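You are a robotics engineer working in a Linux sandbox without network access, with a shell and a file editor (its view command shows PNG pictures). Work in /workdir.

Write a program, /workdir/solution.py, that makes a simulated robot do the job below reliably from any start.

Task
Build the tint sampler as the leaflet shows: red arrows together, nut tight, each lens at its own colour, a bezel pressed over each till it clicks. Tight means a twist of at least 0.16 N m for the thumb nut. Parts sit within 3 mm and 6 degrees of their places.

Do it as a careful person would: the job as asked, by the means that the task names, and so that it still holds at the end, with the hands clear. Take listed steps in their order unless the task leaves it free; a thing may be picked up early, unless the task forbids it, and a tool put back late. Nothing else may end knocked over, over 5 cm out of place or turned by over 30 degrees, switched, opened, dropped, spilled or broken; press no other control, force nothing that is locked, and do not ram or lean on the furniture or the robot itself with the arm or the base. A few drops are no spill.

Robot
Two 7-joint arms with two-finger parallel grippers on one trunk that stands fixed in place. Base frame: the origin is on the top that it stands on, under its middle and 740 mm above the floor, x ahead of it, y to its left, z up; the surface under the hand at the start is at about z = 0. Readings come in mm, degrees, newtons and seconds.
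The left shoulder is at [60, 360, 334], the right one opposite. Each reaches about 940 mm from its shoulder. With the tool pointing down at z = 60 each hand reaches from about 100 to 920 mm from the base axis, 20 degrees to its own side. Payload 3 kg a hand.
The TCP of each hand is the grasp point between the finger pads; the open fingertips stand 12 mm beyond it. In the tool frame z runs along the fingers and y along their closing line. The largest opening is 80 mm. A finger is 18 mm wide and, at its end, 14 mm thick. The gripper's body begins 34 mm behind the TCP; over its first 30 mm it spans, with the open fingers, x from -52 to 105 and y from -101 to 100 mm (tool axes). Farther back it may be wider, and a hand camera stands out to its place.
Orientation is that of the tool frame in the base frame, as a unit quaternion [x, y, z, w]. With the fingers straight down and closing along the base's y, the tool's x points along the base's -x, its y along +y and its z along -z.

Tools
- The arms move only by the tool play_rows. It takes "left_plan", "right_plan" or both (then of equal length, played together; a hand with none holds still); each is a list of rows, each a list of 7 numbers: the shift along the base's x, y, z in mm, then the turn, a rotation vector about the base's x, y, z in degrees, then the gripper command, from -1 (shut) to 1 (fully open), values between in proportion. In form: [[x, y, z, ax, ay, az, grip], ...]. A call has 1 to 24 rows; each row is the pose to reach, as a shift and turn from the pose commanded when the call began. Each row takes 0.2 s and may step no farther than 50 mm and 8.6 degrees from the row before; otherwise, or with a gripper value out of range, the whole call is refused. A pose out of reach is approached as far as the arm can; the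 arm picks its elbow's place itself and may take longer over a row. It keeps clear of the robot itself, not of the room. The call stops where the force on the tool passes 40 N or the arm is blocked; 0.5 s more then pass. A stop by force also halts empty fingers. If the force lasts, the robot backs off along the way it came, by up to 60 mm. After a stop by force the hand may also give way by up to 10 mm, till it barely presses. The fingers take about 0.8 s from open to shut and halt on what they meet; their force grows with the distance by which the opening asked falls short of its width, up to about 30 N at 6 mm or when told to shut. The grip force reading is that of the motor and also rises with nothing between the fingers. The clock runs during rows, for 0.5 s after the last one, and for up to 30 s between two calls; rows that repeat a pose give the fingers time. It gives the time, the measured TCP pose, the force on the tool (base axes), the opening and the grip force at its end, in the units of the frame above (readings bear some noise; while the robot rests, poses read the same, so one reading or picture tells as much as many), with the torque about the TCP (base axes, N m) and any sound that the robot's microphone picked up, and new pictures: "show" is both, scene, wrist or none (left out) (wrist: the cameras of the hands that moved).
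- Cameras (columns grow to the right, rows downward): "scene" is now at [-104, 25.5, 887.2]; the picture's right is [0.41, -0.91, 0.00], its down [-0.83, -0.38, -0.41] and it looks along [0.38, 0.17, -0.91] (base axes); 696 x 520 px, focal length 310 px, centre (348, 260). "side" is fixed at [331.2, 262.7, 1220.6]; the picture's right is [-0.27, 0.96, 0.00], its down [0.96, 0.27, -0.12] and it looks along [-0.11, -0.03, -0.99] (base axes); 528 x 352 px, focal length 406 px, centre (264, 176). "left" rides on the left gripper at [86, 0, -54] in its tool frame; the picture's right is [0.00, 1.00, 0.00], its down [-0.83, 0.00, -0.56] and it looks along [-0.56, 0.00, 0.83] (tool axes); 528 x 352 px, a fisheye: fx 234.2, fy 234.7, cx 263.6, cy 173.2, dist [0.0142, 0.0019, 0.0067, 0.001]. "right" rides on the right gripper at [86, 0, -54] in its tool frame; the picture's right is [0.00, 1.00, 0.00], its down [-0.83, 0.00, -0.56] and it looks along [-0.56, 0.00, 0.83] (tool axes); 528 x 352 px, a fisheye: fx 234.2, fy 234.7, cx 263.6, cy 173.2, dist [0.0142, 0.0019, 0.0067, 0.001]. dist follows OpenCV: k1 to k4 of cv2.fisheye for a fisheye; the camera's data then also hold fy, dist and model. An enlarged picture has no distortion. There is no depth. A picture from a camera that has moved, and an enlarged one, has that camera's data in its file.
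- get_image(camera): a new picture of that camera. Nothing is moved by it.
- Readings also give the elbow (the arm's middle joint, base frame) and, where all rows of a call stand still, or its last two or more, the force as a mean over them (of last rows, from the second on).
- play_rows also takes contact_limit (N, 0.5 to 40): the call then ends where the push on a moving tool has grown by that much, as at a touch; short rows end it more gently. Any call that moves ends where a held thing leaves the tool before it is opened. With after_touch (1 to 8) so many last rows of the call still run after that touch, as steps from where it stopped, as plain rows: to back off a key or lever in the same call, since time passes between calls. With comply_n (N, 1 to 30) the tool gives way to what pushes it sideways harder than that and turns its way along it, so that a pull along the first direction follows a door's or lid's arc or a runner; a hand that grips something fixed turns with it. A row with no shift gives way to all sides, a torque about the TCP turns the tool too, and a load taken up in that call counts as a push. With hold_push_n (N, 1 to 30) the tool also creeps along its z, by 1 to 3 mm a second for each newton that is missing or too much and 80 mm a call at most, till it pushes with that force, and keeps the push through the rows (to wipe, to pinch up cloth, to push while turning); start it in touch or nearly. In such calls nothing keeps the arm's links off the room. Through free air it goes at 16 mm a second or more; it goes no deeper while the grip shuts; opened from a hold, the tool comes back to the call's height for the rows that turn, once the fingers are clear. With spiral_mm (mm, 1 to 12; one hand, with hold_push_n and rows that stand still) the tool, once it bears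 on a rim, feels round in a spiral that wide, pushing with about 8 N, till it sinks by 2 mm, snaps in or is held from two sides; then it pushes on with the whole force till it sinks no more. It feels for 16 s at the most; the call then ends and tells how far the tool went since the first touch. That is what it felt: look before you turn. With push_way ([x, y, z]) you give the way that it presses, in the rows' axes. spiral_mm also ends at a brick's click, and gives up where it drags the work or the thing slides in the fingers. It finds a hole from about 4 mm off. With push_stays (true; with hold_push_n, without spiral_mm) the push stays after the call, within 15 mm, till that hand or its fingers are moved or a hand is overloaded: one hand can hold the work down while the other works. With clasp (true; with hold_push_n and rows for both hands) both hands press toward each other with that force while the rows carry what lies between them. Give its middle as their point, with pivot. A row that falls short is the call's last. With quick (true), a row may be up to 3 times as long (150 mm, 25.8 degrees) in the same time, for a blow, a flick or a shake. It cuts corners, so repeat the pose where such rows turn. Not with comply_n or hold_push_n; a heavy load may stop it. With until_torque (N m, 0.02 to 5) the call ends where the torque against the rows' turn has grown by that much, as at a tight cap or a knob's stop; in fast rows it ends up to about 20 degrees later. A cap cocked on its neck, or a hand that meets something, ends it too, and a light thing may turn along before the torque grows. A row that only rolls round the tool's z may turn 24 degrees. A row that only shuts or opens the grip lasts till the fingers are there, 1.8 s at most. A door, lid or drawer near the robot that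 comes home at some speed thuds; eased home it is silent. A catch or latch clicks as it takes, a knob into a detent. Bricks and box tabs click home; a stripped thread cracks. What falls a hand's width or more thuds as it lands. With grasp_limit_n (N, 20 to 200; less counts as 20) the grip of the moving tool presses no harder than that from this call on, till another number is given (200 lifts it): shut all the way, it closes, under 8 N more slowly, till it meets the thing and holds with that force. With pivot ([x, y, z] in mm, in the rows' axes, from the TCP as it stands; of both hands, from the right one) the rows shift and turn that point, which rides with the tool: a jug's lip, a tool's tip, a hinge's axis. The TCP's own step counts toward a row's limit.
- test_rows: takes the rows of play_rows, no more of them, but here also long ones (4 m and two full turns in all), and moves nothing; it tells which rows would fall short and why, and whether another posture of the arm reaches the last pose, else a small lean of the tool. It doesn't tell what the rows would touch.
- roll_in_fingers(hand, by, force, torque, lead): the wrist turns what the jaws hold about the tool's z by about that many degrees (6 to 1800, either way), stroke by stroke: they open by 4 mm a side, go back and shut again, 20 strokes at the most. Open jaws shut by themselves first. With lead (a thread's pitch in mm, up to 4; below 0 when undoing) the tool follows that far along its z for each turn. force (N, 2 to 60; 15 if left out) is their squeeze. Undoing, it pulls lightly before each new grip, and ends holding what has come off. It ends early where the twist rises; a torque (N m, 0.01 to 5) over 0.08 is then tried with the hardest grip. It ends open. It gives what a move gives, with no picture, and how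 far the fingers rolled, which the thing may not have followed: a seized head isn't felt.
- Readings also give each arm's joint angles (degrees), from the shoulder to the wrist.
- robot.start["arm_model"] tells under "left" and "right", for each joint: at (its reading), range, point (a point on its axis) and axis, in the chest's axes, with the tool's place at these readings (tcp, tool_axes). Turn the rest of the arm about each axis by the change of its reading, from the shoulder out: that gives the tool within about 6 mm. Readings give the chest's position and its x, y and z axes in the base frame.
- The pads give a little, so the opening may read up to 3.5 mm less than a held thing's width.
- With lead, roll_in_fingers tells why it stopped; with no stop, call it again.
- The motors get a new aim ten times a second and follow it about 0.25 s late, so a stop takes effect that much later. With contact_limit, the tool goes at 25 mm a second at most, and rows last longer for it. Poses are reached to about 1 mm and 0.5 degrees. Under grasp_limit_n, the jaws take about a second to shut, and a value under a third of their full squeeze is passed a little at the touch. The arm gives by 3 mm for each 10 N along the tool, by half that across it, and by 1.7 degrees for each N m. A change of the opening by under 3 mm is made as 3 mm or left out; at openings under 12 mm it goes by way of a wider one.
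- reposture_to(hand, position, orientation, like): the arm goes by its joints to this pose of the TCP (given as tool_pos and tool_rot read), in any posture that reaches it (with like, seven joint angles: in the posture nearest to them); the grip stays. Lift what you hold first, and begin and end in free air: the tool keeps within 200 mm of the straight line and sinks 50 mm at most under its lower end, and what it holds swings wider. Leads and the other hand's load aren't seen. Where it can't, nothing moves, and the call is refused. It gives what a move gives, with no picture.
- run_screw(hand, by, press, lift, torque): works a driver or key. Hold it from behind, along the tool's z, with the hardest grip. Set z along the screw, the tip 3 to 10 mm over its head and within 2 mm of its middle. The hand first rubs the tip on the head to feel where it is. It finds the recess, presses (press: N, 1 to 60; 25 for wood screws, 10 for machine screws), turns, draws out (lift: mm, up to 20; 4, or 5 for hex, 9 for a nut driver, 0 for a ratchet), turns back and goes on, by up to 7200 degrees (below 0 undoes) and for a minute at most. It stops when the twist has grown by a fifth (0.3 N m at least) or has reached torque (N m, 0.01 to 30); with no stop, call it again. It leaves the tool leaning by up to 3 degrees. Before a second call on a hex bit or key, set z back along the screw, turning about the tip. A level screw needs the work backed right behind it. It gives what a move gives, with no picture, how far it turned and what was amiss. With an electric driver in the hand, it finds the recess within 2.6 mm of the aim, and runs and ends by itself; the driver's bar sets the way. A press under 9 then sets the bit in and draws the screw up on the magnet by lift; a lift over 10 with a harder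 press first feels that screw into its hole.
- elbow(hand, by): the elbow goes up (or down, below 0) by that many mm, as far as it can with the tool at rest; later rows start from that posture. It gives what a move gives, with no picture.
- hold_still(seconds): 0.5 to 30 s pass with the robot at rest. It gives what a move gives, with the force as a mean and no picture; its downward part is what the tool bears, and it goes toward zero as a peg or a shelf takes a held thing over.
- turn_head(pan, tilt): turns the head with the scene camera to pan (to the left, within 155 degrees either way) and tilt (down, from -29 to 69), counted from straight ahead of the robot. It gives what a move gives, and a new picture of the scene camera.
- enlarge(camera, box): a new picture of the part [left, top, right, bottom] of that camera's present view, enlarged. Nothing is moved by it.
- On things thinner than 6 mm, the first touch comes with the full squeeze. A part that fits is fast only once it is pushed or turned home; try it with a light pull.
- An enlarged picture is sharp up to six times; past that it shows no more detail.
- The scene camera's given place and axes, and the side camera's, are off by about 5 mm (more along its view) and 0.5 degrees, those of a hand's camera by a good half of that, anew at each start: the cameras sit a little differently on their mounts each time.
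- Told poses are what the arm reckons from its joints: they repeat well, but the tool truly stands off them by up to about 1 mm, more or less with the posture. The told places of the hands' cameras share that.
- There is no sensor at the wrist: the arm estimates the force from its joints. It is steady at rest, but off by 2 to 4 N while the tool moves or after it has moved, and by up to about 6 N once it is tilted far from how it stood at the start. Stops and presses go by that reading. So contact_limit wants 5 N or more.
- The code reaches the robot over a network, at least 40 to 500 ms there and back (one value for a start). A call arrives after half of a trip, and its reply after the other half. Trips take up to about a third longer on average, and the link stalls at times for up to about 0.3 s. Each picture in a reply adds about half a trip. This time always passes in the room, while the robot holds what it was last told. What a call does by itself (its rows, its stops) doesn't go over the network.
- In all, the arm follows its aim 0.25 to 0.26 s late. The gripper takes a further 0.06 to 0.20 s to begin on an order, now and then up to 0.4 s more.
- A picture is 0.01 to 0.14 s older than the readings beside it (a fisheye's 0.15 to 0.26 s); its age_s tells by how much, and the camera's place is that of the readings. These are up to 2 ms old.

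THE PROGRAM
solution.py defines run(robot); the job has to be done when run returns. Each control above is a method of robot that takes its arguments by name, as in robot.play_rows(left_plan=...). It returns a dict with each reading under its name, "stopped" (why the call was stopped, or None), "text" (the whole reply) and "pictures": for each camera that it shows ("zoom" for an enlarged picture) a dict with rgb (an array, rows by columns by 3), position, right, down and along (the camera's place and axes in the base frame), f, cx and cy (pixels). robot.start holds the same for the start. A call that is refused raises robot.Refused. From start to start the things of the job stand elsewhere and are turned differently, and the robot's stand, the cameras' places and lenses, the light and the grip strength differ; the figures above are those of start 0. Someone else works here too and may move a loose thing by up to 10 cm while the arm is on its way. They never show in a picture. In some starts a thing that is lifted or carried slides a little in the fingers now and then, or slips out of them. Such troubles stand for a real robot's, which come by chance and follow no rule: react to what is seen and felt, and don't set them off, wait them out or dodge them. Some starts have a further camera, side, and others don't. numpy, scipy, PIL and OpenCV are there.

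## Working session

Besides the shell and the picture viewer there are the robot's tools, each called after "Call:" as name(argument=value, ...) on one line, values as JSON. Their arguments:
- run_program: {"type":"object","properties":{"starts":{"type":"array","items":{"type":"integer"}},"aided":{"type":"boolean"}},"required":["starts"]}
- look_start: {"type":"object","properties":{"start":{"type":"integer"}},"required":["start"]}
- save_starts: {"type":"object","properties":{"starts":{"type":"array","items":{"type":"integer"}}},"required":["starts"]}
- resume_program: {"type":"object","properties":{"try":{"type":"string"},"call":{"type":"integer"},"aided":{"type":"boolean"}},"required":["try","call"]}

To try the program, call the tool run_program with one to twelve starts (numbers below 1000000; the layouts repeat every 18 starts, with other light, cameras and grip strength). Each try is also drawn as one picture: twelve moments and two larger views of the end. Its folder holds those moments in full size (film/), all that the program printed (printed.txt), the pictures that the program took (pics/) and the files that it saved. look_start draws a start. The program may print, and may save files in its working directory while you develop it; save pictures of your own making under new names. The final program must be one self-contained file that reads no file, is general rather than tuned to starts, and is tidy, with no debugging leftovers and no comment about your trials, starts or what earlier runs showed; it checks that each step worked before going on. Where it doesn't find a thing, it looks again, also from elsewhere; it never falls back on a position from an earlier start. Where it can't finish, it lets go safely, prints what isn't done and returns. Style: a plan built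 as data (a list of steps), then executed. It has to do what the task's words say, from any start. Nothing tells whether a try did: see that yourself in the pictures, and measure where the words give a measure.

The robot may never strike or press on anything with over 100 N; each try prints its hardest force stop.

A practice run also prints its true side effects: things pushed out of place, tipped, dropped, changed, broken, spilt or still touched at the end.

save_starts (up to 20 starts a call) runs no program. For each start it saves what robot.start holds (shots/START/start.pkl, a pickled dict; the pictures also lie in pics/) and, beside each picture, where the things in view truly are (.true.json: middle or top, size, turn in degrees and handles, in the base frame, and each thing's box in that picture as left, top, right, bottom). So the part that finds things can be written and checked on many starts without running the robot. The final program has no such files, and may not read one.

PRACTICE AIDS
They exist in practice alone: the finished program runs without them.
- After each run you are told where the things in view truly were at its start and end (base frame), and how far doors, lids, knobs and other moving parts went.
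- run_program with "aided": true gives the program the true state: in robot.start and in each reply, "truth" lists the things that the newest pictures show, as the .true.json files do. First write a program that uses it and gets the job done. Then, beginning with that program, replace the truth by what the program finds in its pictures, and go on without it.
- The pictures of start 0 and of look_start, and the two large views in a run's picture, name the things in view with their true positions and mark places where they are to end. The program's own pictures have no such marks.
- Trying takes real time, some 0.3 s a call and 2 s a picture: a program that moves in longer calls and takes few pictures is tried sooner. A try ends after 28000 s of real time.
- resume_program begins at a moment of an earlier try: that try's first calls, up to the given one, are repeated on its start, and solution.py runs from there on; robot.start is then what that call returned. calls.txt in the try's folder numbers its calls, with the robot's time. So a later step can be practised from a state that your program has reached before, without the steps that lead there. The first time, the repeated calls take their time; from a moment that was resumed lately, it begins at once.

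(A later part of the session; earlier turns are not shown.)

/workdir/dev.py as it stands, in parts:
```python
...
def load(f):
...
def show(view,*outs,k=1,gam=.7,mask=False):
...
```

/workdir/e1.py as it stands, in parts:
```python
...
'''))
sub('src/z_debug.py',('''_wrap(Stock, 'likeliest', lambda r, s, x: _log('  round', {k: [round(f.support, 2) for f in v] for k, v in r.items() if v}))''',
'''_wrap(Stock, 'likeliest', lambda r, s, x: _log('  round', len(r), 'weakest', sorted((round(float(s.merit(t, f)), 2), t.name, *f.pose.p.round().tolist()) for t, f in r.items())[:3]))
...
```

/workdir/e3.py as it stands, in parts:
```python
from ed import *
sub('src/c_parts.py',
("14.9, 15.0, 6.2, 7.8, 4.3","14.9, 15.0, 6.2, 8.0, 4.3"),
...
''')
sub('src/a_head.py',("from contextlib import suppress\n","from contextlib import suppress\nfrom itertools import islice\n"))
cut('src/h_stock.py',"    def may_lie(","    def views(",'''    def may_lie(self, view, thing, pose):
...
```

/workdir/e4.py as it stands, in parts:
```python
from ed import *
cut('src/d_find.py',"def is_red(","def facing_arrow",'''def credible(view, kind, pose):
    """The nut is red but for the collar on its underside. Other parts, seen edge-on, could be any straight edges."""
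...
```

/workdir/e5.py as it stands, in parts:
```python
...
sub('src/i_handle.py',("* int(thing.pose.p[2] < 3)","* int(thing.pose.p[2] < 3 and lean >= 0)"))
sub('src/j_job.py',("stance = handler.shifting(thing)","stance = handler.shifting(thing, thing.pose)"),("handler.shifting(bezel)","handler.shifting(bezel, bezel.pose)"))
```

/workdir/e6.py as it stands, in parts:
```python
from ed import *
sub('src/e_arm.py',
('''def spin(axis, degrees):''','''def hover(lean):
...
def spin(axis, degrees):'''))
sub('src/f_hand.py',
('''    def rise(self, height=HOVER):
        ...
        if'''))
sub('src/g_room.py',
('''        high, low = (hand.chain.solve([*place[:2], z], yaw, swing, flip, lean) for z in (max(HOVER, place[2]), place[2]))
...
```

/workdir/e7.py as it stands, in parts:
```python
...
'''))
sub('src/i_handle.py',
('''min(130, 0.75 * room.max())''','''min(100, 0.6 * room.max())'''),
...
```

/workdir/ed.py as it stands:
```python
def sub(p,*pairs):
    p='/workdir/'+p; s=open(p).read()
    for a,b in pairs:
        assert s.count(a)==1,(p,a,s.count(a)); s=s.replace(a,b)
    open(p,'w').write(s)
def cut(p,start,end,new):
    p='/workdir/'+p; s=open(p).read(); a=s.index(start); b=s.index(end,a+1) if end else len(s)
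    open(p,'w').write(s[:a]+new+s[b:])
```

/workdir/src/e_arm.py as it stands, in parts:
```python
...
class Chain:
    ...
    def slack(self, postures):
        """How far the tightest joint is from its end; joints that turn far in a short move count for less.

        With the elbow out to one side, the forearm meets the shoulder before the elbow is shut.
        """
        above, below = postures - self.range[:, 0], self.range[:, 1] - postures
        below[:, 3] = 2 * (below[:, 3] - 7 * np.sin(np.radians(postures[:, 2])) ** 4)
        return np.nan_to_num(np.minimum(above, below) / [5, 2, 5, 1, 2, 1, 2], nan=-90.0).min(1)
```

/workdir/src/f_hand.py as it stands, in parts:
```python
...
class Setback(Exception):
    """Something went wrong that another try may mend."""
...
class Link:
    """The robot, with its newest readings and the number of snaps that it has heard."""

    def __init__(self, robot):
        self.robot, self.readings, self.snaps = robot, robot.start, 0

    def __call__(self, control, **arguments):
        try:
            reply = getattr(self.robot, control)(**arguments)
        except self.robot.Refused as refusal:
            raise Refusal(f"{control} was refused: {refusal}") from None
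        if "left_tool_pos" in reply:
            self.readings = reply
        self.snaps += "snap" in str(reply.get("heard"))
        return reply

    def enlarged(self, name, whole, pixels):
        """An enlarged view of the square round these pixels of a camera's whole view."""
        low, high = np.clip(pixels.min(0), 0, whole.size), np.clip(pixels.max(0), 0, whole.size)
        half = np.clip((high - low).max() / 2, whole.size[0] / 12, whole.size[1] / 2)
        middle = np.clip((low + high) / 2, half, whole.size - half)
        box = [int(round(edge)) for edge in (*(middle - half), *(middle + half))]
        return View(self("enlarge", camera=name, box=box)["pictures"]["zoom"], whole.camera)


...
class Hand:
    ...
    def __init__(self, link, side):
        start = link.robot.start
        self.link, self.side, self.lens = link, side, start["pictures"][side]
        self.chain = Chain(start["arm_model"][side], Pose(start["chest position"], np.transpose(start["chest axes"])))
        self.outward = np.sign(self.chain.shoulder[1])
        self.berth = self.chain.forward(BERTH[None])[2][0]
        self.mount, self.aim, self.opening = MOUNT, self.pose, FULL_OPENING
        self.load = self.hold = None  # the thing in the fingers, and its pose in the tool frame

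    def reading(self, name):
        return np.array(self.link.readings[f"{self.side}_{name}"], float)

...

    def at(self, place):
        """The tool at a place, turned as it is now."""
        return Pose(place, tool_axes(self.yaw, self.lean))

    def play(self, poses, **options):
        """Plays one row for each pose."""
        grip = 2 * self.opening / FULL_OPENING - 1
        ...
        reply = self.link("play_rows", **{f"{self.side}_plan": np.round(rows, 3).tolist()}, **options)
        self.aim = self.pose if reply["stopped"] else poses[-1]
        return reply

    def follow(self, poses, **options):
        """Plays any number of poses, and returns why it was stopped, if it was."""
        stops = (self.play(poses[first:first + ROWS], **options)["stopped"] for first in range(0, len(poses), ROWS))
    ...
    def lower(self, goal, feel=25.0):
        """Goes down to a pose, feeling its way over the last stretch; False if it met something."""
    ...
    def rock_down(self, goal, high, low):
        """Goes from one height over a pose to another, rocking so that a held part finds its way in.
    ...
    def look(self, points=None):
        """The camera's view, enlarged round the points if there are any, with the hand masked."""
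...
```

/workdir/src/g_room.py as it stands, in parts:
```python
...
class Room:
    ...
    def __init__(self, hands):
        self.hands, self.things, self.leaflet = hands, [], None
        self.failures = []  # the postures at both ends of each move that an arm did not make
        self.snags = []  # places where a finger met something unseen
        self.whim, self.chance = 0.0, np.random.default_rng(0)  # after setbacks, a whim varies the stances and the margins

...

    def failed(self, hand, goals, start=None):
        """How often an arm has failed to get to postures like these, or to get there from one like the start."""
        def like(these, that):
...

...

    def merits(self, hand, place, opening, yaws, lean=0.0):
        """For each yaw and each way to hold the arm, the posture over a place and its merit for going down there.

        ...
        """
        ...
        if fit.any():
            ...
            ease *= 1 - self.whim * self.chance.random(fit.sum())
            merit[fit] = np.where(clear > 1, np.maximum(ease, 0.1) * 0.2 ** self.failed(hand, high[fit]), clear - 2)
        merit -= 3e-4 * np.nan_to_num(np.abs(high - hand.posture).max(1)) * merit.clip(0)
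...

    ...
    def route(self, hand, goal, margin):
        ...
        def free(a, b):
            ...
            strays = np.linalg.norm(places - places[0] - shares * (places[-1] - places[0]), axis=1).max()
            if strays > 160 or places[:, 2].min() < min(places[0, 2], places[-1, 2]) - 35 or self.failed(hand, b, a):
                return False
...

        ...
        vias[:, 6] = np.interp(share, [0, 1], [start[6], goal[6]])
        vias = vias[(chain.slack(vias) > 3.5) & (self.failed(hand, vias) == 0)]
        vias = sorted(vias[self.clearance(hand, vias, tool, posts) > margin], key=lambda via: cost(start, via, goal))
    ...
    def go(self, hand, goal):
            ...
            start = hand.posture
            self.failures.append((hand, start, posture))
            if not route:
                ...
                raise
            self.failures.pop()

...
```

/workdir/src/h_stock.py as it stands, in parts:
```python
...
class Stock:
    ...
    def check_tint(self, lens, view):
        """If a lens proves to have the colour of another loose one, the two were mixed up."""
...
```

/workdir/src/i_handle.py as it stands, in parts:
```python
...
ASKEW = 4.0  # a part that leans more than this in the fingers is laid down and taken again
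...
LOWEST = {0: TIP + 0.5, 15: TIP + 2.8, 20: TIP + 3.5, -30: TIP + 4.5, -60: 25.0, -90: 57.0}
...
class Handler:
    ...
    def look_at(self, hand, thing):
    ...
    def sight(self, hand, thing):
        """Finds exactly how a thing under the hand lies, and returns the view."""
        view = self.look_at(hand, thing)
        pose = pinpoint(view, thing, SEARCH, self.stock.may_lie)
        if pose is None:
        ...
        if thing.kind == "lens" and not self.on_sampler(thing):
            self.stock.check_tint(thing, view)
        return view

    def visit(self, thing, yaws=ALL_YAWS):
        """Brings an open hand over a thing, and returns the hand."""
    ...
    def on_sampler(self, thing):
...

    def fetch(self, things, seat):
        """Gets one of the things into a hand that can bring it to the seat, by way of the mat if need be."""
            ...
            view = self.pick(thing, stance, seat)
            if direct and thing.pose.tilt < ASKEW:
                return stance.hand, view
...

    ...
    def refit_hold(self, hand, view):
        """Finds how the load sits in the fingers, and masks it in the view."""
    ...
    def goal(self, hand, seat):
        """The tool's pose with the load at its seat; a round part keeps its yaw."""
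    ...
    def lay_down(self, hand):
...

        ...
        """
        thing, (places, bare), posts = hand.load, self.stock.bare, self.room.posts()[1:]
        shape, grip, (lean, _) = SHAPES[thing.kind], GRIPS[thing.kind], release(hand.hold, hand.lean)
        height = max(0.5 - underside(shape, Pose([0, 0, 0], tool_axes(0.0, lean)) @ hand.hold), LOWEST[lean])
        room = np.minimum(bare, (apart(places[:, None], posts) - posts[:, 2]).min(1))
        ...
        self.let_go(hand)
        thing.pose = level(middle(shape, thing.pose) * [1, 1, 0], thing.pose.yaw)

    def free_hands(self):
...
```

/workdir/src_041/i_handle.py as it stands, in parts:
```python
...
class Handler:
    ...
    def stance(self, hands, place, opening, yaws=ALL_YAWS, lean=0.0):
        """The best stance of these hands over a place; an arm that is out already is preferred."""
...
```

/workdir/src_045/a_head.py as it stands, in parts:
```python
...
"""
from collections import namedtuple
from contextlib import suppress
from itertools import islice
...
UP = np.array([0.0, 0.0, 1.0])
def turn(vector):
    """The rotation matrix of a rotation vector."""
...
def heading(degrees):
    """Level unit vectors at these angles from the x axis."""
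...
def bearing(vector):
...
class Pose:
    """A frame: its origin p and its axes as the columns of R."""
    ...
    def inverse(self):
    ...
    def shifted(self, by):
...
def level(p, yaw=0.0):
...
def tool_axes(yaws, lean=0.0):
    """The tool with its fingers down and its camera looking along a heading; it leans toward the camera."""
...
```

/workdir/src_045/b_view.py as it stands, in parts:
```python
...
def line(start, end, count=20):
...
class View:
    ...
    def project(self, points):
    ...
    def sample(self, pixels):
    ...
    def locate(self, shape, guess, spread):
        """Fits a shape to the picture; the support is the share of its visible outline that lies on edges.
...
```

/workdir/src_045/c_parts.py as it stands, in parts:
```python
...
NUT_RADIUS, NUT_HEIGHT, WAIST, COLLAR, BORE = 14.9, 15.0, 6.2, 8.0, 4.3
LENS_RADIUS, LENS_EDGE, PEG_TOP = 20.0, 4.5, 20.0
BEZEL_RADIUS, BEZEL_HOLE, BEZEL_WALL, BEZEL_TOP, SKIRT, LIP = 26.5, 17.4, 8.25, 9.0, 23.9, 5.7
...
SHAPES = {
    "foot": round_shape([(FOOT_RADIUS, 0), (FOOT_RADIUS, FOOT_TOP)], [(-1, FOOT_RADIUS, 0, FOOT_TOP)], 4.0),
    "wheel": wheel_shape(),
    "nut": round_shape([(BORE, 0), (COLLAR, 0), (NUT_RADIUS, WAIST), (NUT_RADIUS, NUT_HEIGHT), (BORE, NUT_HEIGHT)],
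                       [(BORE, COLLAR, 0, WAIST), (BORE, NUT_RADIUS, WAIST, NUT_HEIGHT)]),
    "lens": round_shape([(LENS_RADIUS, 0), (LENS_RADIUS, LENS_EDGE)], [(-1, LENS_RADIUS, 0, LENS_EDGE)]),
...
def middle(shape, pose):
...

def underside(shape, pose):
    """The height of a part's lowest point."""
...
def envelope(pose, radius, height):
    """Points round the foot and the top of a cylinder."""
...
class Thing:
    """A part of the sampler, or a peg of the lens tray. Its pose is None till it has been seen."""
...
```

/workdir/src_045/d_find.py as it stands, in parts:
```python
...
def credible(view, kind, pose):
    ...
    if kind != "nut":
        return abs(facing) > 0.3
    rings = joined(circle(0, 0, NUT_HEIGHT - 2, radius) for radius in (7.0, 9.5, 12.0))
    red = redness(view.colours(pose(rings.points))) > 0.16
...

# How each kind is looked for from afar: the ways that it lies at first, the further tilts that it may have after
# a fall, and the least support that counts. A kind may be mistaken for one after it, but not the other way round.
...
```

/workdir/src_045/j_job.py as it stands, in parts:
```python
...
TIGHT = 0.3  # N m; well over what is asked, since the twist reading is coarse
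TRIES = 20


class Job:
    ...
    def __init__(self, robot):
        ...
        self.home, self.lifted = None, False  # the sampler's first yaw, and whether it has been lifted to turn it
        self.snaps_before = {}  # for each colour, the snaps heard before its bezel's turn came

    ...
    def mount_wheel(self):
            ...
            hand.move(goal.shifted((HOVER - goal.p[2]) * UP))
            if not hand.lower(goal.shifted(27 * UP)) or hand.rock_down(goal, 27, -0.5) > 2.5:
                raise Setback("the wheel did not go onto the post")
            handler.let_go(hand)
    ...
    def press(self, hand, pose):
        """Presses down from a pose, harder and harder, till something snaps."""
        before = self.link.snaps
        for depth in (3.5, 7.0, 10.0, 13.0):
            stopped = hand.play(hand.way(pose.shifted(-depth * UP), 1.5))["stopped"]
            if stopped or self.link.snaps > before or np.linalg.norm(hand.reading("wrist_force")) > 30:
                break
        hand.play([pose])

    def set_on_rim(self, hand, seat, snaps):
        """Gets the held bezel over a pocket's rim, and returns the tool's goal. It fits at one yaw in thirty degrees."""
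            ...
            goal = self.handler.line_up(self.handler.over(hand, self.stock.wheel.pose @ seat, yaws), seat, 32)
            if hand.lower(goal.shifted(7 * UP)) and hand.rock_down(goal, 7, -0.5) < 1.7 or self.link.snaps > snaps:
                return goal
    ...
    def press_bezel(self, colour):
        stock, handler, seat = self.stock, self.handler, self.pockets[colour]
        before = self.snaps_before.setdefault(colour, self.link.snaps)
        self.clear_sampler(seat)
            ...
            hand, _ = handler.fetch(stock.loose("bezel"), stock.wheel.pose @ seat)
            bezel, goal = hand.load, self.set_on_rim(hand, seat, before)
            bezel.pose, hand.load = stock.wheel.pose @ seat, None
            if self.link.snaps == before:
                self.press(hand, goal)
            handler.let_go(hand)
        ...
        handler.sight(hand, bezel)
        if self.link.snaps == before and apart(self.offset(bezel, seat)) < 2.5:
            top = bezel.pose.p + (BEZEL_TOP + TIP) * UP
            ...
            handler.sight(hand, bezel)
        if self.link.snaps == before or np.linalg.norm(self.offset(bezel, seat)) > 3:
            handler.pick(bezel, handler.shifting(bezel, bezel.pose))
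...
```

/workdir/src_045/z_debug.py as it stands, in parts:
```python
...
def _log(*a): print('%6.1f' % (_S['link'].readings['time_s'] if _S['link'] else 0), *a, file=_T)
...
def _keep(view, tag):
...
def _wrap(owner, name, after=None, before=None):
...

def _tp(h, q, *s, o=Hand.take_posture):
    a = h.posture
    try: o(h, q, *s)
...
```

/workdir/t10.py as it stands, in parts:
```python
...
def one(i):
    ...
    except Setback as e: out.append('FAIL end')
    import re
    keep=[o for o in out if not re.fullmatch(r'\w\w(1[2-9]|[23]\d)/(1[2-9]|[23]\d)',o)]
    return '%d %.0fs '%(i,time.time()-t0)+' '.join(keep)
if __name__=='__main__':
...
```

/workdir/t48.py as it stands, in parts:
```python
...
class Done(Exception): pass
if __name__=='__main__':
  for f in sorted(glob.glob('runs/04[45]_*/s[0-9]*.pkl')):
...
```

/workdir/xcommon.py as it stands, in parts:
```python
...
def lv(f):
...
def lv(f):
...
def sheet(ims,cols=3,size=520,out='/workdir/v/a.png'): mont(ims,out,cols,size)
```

View /workdir/v/a.png

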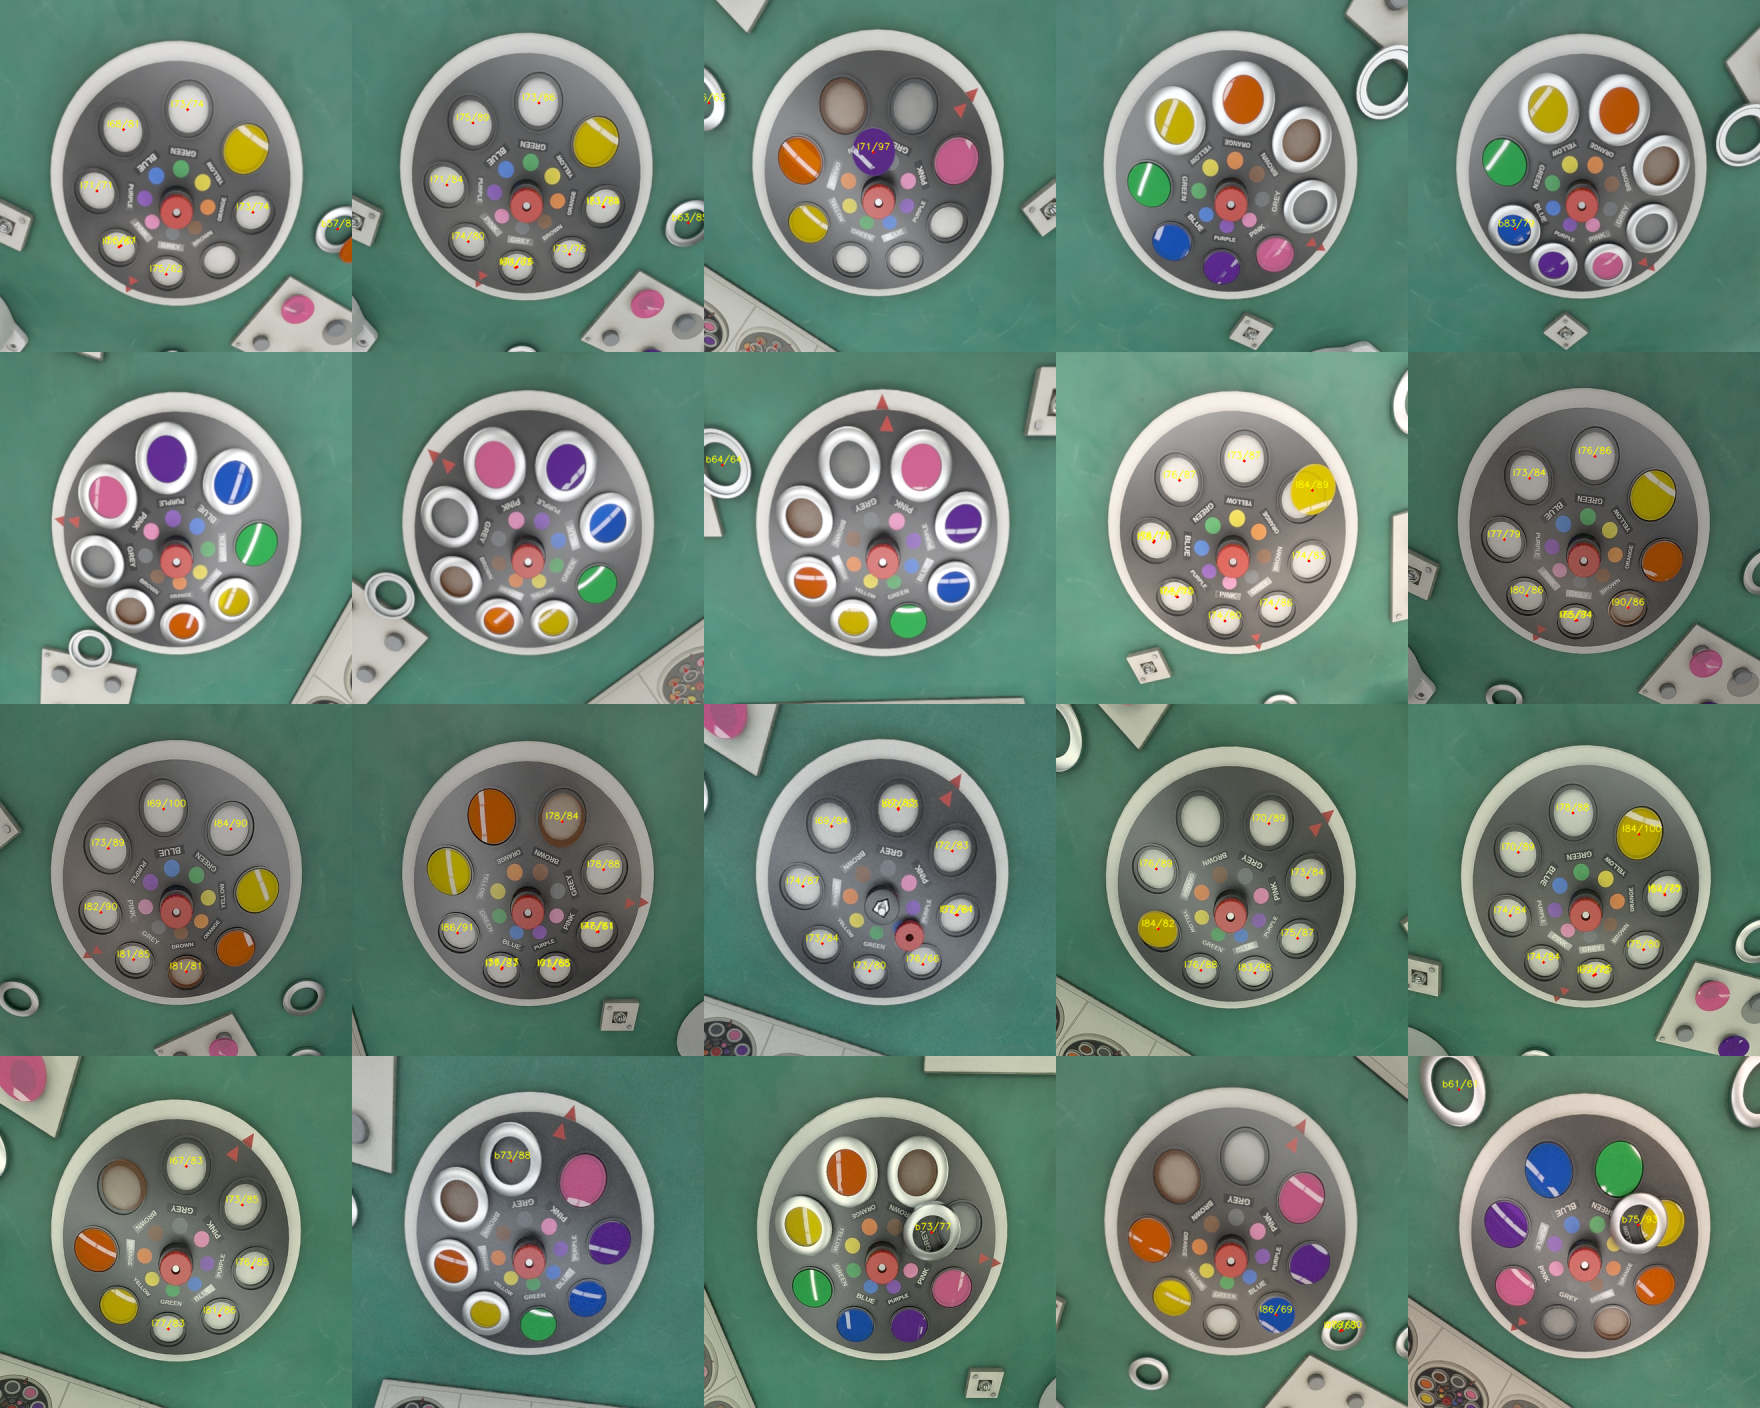

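```bash
cd /workdir; cp -r src src_046; cat > e8.py <<'E'
from ed import *
sub('src/a_head.py',('from collections import namedtuple\n','import re\nfrom collections import namedtuple\n'))
sub('src/d_find.py',('abs(facing) > 0.3\n    rings','abs(facing) > 0.42\n    rings'))
sub('src/e_arm.py',('below[:, 3] - 7 * np.sin','below[:, 3] - 7.5 * np.sin'))
sub('src/f_hand.py',
('''and the number of snaps that it has heard."""''','''and the snaps and pops of catches that it has heard."""'''),
('self.robot, self.readings, self.snaps = robot, robot.start, 0','self.robot, self.readings, self.sounds = robot, robot.start, []'),
('''        self.snaps += "snap" in str(reply.get("heard"))
        return reply
''','''        self.sounds += re.findall("snap|pop", str(reply.get("heard")))
        return reply

    def clicked(self, since):
        """Whether a catch has taken, and not let go again, after so many sounds."""
        return self.sounds[since:][-1:] == ["snap"]
'''),
('''its pose in the tool frame
''','''its pose in the tool frame
        self.taken = self.posture  # the posture that it last went to by its joints
        self.failures = []  # the postures at both ends of each move that it did not make
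'''),
('''    def at(self, place):''','''    def failed(self, goals, start=None):
        """How often the arm has failed to get to postures like these, or to get there from one like the start."""
        def like(these, that):
            return np.abs(these - that)[..., :6].max(-1) < 10

        return sum(like(goals, b) * (start is None or like(start, a)) for a, b in self.failures)

    def at(self, place):'''),
('''        self.aim = self.pose if reply["stopped"] else poses[-1]
''','''        self.aim = self.pose if reply["stopped"] else poses[-1]
        if "near the robot" in str(reply["stopped"]):
            self.failures.append((self.posture, self.taken))
            raise Setback(f"the {self.side} arm is too cramped there")
'''),
('''        self.aim = self.pose
        if reply["stopped"] or''','''        self.aim, self.taken = self.pose, posture
        if reply["stopped"] or'''))
cut('src/g_room.py','    def failed(self, hand','    def merits','')
sub('src/g_room.py',
('''        self.failures = []  # the postures at both ends of each move that an arm did not make
''',''),
('self.failed(hand, high[fit])','hand.failed(high[fit])'),('self.failed(hand, b, a)','hand.failed(b, a)'),('self.failed(hand, vias)','hand.failed(vias)'),
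('self.failures.append((hand, start, posture))','hand.failures.append((start, posture))'),('self.failures.pop()','hand.failures.pop()'))
sub('src/i_handle.py',
('''        height = max(0.5 - underside(shape, Pose([0, 0, 0], tool_axes(0.0, lean)) @ hand.hold), LOWEST[lean])''',
'''        height = 1.2 + max(-underside(shape, Pose([0, 0, 0], tool_axes(0.0, lean)) @ hand.hold), LOWEST[lean])'''))
sub('src/j_job.py',
('''TRIES = 20
''','''NUDGES = [0 * UP, *(1.6 * heading(np.array([0, 180, 60, 240, 120, 300])))]  # where the hub feels for the post
TRIES = 20
'''),
('''self.snaps_before = {}  # for each colour, the snaps heard before''','''self.sounds_before = {}  # for each colour, the number of sounds heard before'''),
('''            if not hand.lower(goal.shifted(27 * UP)) or hand.rock_down(goal, 27, -0.5) > 2.5:
''','''            aims = (goal.shifted(nudge) for nudge in NUDGES)
            if not any(hand.lower(aim.shifted(27 * UP)) and hand.rock_down(aim, 27, -0.5) < 2.5 for aim in aims):
'''),
('''        """Presses down from a pose, harder and harder, till something snaps."""
        before = self.link.snaps
''','''        """Presses down from a pose, harder and harder, till something snaps; then eases off."""
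        since = len(self.link.sounds)
'''),
('stopped or self.link.snaps > before or','stopped or self.link.clicked(since) or'),
('''                break
        hand.play([pose])
''','''                break
        hand.play([hand.pose])
'''),
('def set_on_rim(self, hand, seat, snaps)','def set_on_rim(self, hand, seat, since)'),
('< 1.7 or self.link.snaps > snaps:','< 1.7 or self.link.clicked(since):'),
('before = self.snaps_before.setdefault(colour, self.link.snaps)','since = self.sounds_before.setdefault(colour, len(self.link.sounds))'),
('self.set_on_rim(hand, seat, before)','self.set_on_rim(hand, seat, since)'),
('''            if self.link.snaps == before:
''','''            if not self.link.clicked(since):
'''),
('if self.link.snaps == before and apart','if not self.link.clicked(since) and apart'),
('if self.link.snaps == before or np','if not self.link.clicked(since) or np'))
E
python e8.py; python build.py; python t50.py 042_start1013:67 042_start1011:25 046_start1108:62 042_start1010:82; grep -h "blocked" runs/04*/trace.txt | grep "! call" | sed 's/.*hand)://; s/;.*//' | sort | uniq -c; python t10.py | grep -c . ; python t10.py | grep FAIL | cut -c1-400
```

```text
1966 lines
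042_start1013:67 [('bezel', 0.72, -47.0, -26.0, 29.0), ('bezel', 0.59, -29.0, 73.0, 29.0)]
042_start1011:25 [('lens', 0.86, -31.0, -71.0, 28.0)]
046_start1108:62 []
042_start1010:82 [('bezel', 0.87, -74.0, -150.0, -0.0), ('bezel', 0.63, -71.0, -137.0, -0.0)]
      4  the arm was blocked (arm near the robot's body)
      1  the arm was blocked (hand on something outside)
18
8 13s park[3, 3] visit30 sw14:300 sw19:270 lR24/27(4) TURN-180 lR17/29(4) lR26/29(4) TURN0 bR29/26(4) TURN-180 bL30/17(4) bL15 FAIL[[-32. 162.   0.] there is no clear route for the left arm] bL7 FAIL[[-32. 162.   0.] there is no clear route for the left arm] bR11/RELAY[-32. 162.]lean
```

```bash
cd /workdir; python - <<'E'
from ed import *
sub('src/f_hand.py',('''            raise Setback(f"the {self.side} arm is too cramped there")
''',''))
E
cat > t53.py <<'E'
from xcommon import *
def data():
    for f in sorted(glob.glob('runs/04[5-9]_*/p[0-9]*_*.pkl')):
        p,R,c,lean=pickle.load(open(f,'rb')); v=lv(f.replace('/p','/v')); yield f,v,Pose(p,R),c,lean,f.split('_')[-1][:-4]
if __name__=='__main__':
    D=list(data()); print(len(D)); ims=[]
    for f,v,P,c,lean,tag in D[:16]+D[32:36]:
        im=show(v,k=1); cv2.putText(im,f[14:18]+' '+tag+' '+str(lean),(5,18),0,.6,(0,0,255),2); ims.append(im)
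    sheet(ims,5,352)
E
python t53.py
```

```text
62
```

View /workdir/v/a.png

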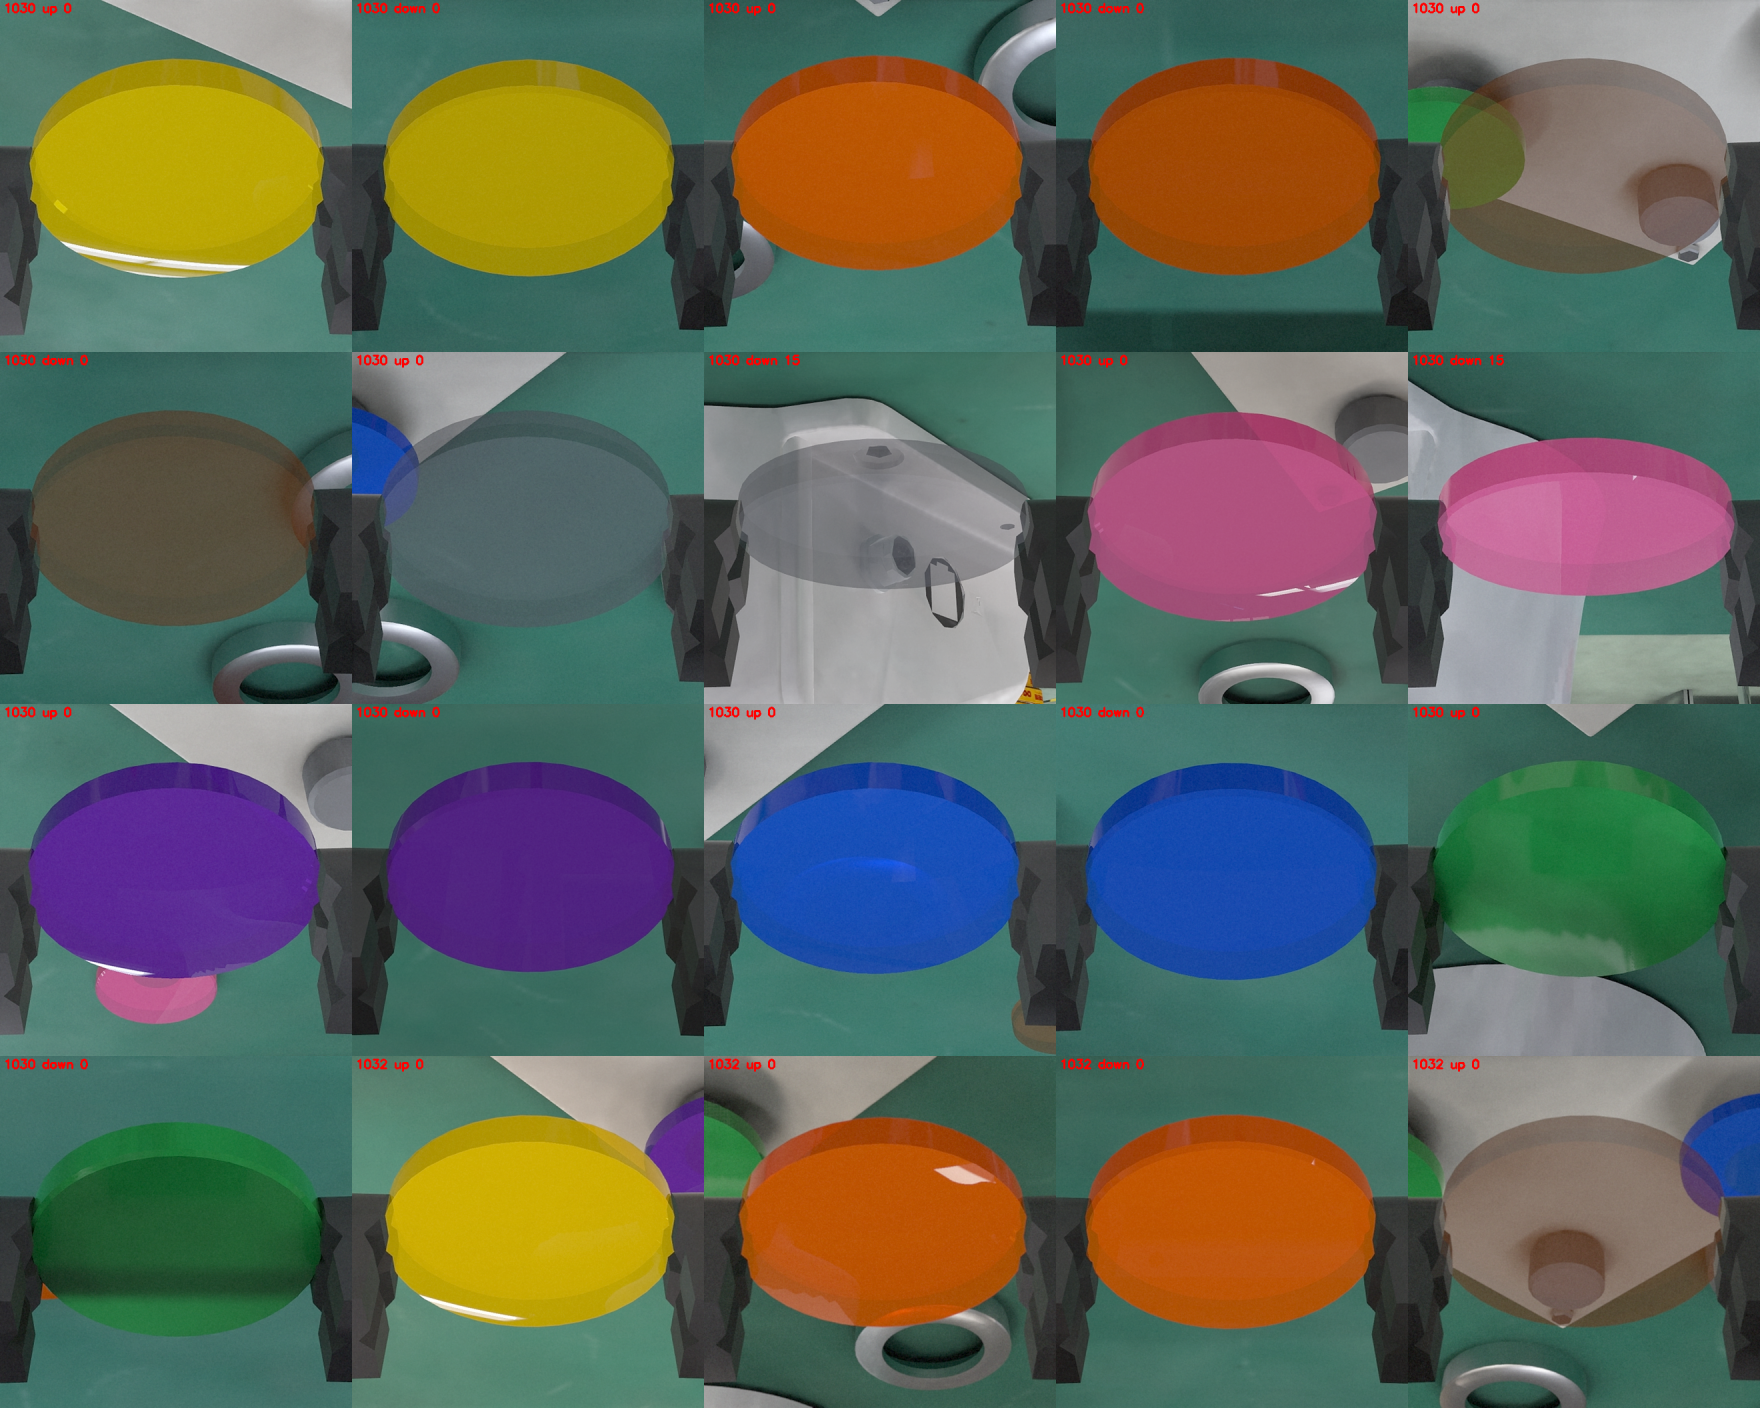

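```bash
cd /workdir; cat > t54.py <<'E'
from t53 import *
D=[d for d in data()]; rows={'up':[],'down':[]}; P_=[]
for f,v,P,c,lean,tag in D:
    fit=v.locate(SHAPES['lens'],P,np.array([1.8,0.8,1,1,2.5,0.1])); Q=fit.pose; eye=Q.inverse()(v.camera.p)
    a=bearing(eye)+np.arange(-55,55.1,.5); rs=np.arange(23,14,-.1)
    pts=Q(np.multiply.outer(rs,heading(a))+LENS_EDGE*UP); I=np.log(v.sample(v.project(pts)).max(-1)+10)
    g=np.median(gaussian_filter1d(gaussian_filter1d(I,1.2,axis=0,order=1),4,axis=1),1)*1000
    P_.append((f[14:18],c,tag,lean,round(fit.support,2),g))
pickle.dump(P_,open('m54.pkl','wb'))
W,H=220,110; im=np.full((H*8,W*8,3),255,np.uint8)
for k,(r,c,tag,lean,s,g) in enumerate(P_):
    x0,y0=k%8*W,k//8*H; cv2.line(im,(x0,y0+70),(x0+W-10,y0+70),(200,200,200))
    cv2.polylines(im,[np.c_[x0+np.arange(len(g))*2.3,y0+70-np.sign(g)*np.sqrt(np.abs(g))*8].astype(np.int32)],False,(0,0,255) if tag=='down' else (255,0,0),1,cv2.LINE_AA)
    cv2.putText(im,f'{r} {c} {lean} {s}',(x0+60,y0+104),0,.4,(0,0,0))
cv2.imwrite('v/a.png',im)
E
python t54.py
```

```text
(no output)
```

View /workdir/v/a.png

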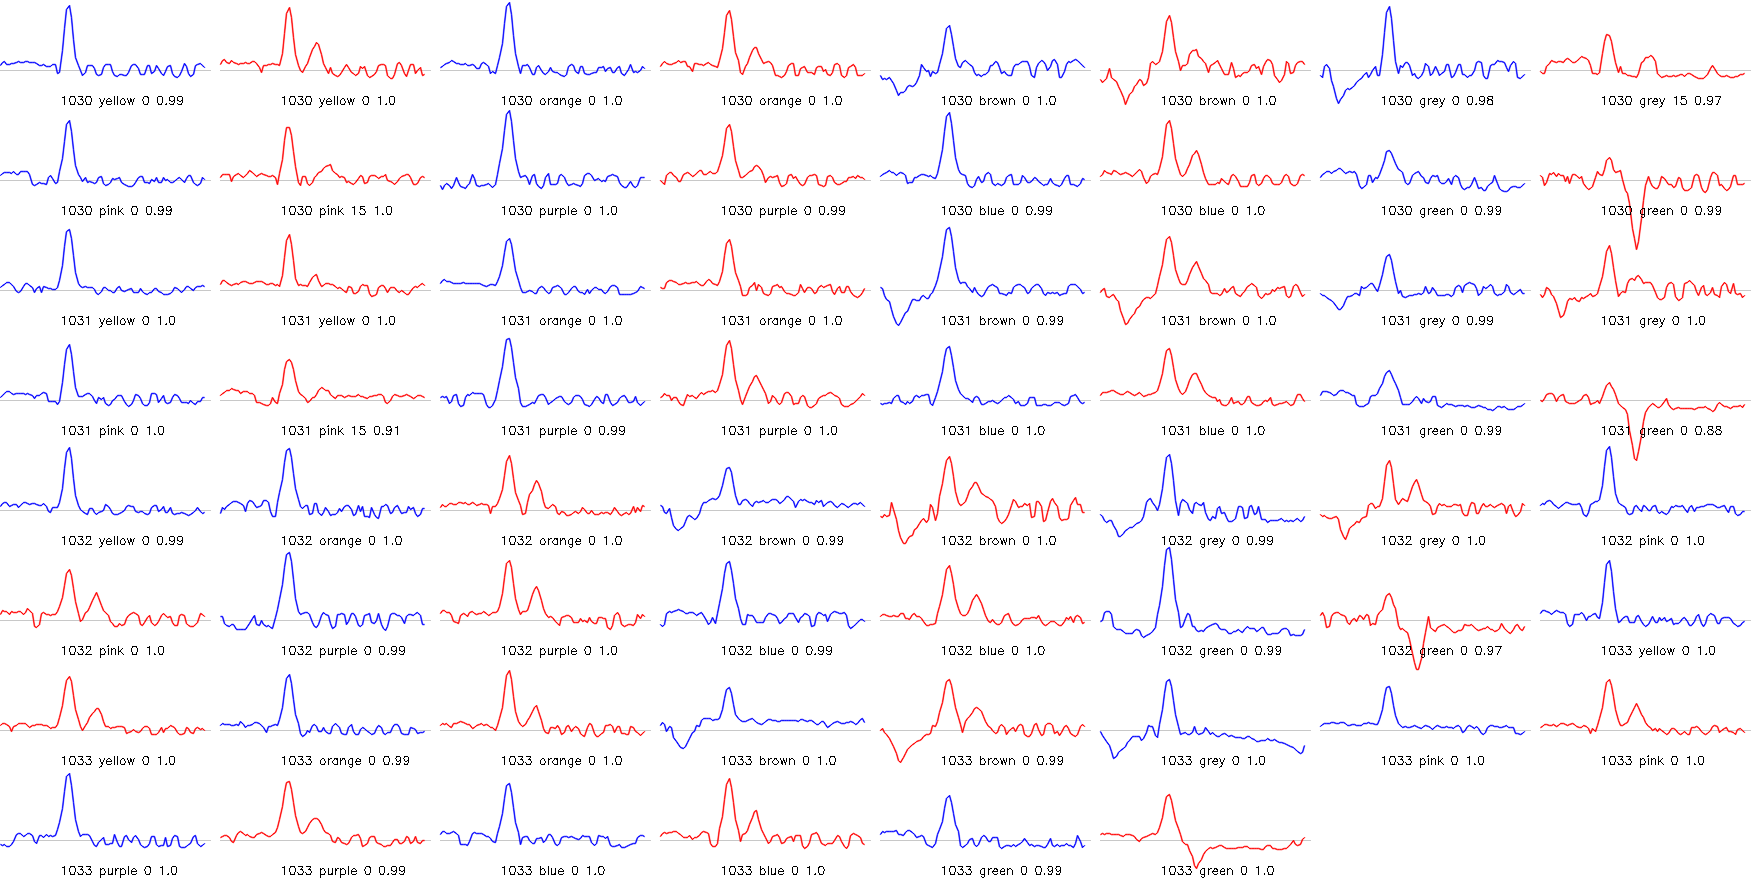

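```bash
cd /workdir; cat > t55.py <<'E'
from t53 import *
def score(view,lens,sig=2.0):
    arc=heading(bearing(lens.inverse()(view.camera.p))+np.arange(-55,55,0.5)); radii=np.arange(20,13,-0.1)
    colours=view.sample(view.project(lens(np.multiply.outer(radii,arc)+LENS_EDGE*UP)))
    slopes=np.median(gaussian_filter1d(colours.sum(-1),sig,axis=0,order=1),1)
    face=slopes[radii<18]; 
    return abs(slopes[np.abs(radii-18.8)<0.05].mean()-np.median(face[:15]))/(face-gaussian_filter1d(face,8)).std()
if __name__=='__main__':
  D=[d for d in data()]; Q=[v.locate(SHAPES['lens'],P,np.array([1.8,0.8,1,1,2.5,0.1])).pose for f,v,P,*_ in D]
  for sig in (1.5,2,2.5):
    S={t:sorted((round(float(score(d[1],q,sig)),1),d[3][:2]+str(d[4])) for d,q in zip(D,Q) if d[5]==t) for t in('up','down')}
    print(sig,'up',S['up'][-6:],'\n   down',S['down'][:9])
E
python t55.py
```

```text
1.5 up [(1.7, 'gr0'), (1.7, 'pu0'), (1.8, 'br0'), (1.9, 'or0'), (2.1, 'ye0'), (2.2, 'gr0')] 
   down [(1.5, 'gr15'), (2.2, 'or0'), (5.3, 'pi15'), (5.5, 'br0'), (5.9, 'br0'), (8.2, 'gr0'), (8.4, 'pi15'), (10.5, 'br0'), (10.5, 'pu0')]
2 up [(1.5, 'bl0'), (1.7, 'br0'), (1.7, 'ye0'), (1.8, 'gr0'), (1.8, 'gr0'), (2.1, 'or0')] 
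   down [(2.0, 'or0'), (3.6, 'gr15'), (6.4, 'pi15'), (7.1, 'br0'), (8.4, 'br0'), (10.8, 'gr0'), (10.9, 'pi15'), (13.9, 'br0'), (14.9, 'pu0')]
2.5 up [(1.6, 'br0'), (1.6, 'or0'), (1.7, 'pu0'), (1.8, 'bl0'), (2.0, 'gr0'), (2.0, 'pi0')] 
   down [(1.3, 'or0'), (5.1, 'gr15'), (7.1, 'pi15'), (8.3, 'br0'), (10.1, 'br0'), (10.9, 'pi15'), (12.8, 'gr0'), (17.8, 'br0'), (19.0, 'pu0')]
```

```bash
cd /workdir; for r in 1030 1031; do awk '/STEP/{s=$4} s=="down" && /sight/' runs/045_start$r/trace.txt | cut -c1-120; done | head -16; cat > e9.py <<'E'
from ed import *
sub('src/c_parts.py',
('LENS_RADIUS, LENS_EDGE, PEG_TOP = 20.0, 4.5, 20.0','LENS_RADIUS, LENS_EDGE, CHAMFER, PEG_TOP = 20.0, 4.5, 1.2, 20.0'),
('''def underside(shape, pose):''','''def overturned(shape, pose):
    return pose @ Pose(shape.height * UP, turn([180, 0, 0]))


def underside(shape, pose):'''))
sub('src/d_find.py',
('''# How each kind is looked for from afar''','''def shows_chamfer(view, lens):
    """Only the flat underside of a lens is chamfered. Seen from close by, that makes a second edge along the rim."""
    depths = np.arange(0.0, 7.0, 0.1)
    arc = heading(bearing(lens.inverse()(view.camera.p)) + np.arange(-55, 55, 0.5))
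    shades = view.sample(view.project(lens(np.multiply.outer(LENS_RADIUS - depths, arc) + LENS_EDGE * UP))).sum(-1)
    slopes = np.median(gaussian_filter1d(shades, 2.5, axis=0, order=1), 1)
    face = slopes[depths > 2.05]
    edge = np.interp(CHAMFER, depths, slopes) - np.median(face[:15])
    return abs(edge) > 4.0 * (face - gaussian_filter1d(face, 8)).std()


# How each kind is looked for from afar'''))
sub('src/i_handle.py',
('''        view = self.look_at(hand, thing)
        pose = pinpoint''','''        view, upturned = self.look_at(hand, thing), thing.pose.tilt > 90
        pose = pinpoint'''),
('''            self.stock.check_tint(thing, view)
''','''            self.stock.check_tint(thing, view)
        if thing.kind == "lens" and upturned:  # from here a lens looks the same either side up
            thing.pose = overturned(SHAPES["lens"], pose)
'''),
('''    def fetch(self, things, seat):''','''    def right_side_up(self, hand):
        """Checks a held lens that has been off its peg, and notes if it is upside down."""
        if hand.load.kind != "lens" or abs(hand.load.pose.p[2] - PEG_TOP) < 4:
            return True
        view = hand.look(envelope(hand.pose @ hand.hold, LENS_RADIUS + 2, LENS_EDGE + 1.5))
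        self.refit_hold(hand, view)
        if shows_chamfer(view, hand.pose @ hand.hold):
            hand.hold = overturned(SHAPES["lens"], hand.hold)
        return (hand.pose @ hand.hold).tilt < 90

    def fetch(self, things, seat):'''),
('if direct and thing.pose.tilt < ASKEW:','if direct and thing.pose.tilt < ASKEW and self.right_side_up(stance.hand):'),
('(lean, _) = SHAPES','(lean, rights) = SHAPES'),
('''        thing.pose = level(middle(shape, thing.pose) * [1, 1, 0], thing.pose.yaw)
''','''        lying = level(middle(shape, thing.pose) * [1, 1, 0], thing.pose.yaw)
        thing.pose = lying if rights else overturned(shape, lying)
'''))
sub('src/z_debug.py',("\ndef _tp(","""_wrap(globals(), 'shows_chamfer', lambda r, view, lens: _log('  chamfer', r, _keep(view, 'chamfer')))
_wrap(Handler, 'let_go', before=lambda s, h: h.load and h.pose.p[2] < 70 and not s.on_sampler(Thing('nut', pose=h.pose)) and _log('  letgo', h.load.name, h.pose.p.round(1), 'lean', h.lean, 'tilt %.0f' % (h.pose @ h.hold).tilt, 'F', h.reading('wrist_force')))

def _tp("""))
E
python e9.py; python - <<'E'
from t53 import *
import collections
print(collections.Counter((d[5],bool(shows_chamfer(d[1],d[1].locate(SHAPES['lens'],d[2],np.array([1.8,0.8,1,1,2.5,0.1])).pose))) for d in data()))
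E
```

```text
 100.2   sight yellow lens [481.68 488.57   1.54] yaw -0.0 tilt 0.0 was [477.26 470.33   0.  ] [0.97, 0.97, 0.97] v004_l
 169.5   sight orange lens [555.02 607.     1.8 ] yaw -0.0 tilt 0.0 was [564.44 591.18   0.  ] [0.94, 0.94, 0.94] v009_l
 241.8   sight brown lens [ 480.22 -230.59    1.57] yaw -0.0 tilt 0.0 was [ 480.21 -251.15    0.  ] [0.97, 0.97, 0.97] v
 325.4   sight grey lens [122.49 191.35   1.53] yaw -0.0 tilt 0.0 was [117.39 210.26   0.  ] [0.92, 0.92, 0.92] v019_len
 412.7   sight pink lens [ 122.32 -192.2     1.83] yaw -0.0 tilt 0.0 was [ 117.46 -209.77    0.  ] [0.97, 0.97, 0.97] v0
 501.4   sight purple lens [ 440.43 -430.66    1.61] yaw -0.0 tilt 0.0 was [ 439.51 -449.98    0.  ] [0.97, 0.96, 0.96] 
 585.2   sight blue lens [441.14 370.36   1.51] yaw -0.0 tilt 0.0 was [440.72 350.16   0.  ] [0.96, 0.97, 0.97] v034_len
 659.9   sight green lens [444.19 649.4    1.42] yaw -0.0 tilt 0.0 was [437.72 630.8    0.  ] [0.96, 0.96, 0.96] v039_le
 107.5   sight yellow lens [ 322.43 -391.54    1.79] yaw -0.0 tilt 0.0 was [ 317.27 -409.73    0.  ] [0.93, 0.93, 0.93] 
 198.5   sight orange lens [ 557.16 -350.74    1.8 ] yaw -0.0 tilt 0.0 was [ 562.34 -370.16    0.  ] [0.94, 0.95, 0.95] 
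 277.6   sight brown lens [516.96 608.9    1.67] yaw -0.0 tilt 0.0 was [522.85 590.22   0.  ] [0.96, 0.96, 0.96] v014_le
 359.6   sight grey lens [ 440.01 -429.7     2.04] yaw -0.0 tilt 0.0 was [ 439.38 -450.34    0.  ] [0.96, 0.97, 0.97] v0
 441.6   sight pink lens [ 122.92 -190.44    2.14] yaw -0.0 tilt 0.0 was [ 117.24 -210.7     0.  ] [0.96, 0.96, 0.96] v0
 523.3   sight purple lens [163.74  92.45   1.67] yaw -0.0 tilt 0.0 was [157.83  68.37   0.  ] [0.98, 0.98, 0.98] v029_l
 606.6   sight blue lens [515.56 528.42   1.74] yaw -0.0 tilt 0.0 was [524.81 510.96   0.  ] [0.95, 0.95, 0.95] v034_len
 673.5   sight green lens [440.69 689.71   1.73] yaw -0.0 tilt 0.0 was [439.85 669.56   0.  ] [0.95, 0.95, 0.95] v039_le
Counter({('up', False): 32, ('down', True): 29, ('down', False): 1})
```

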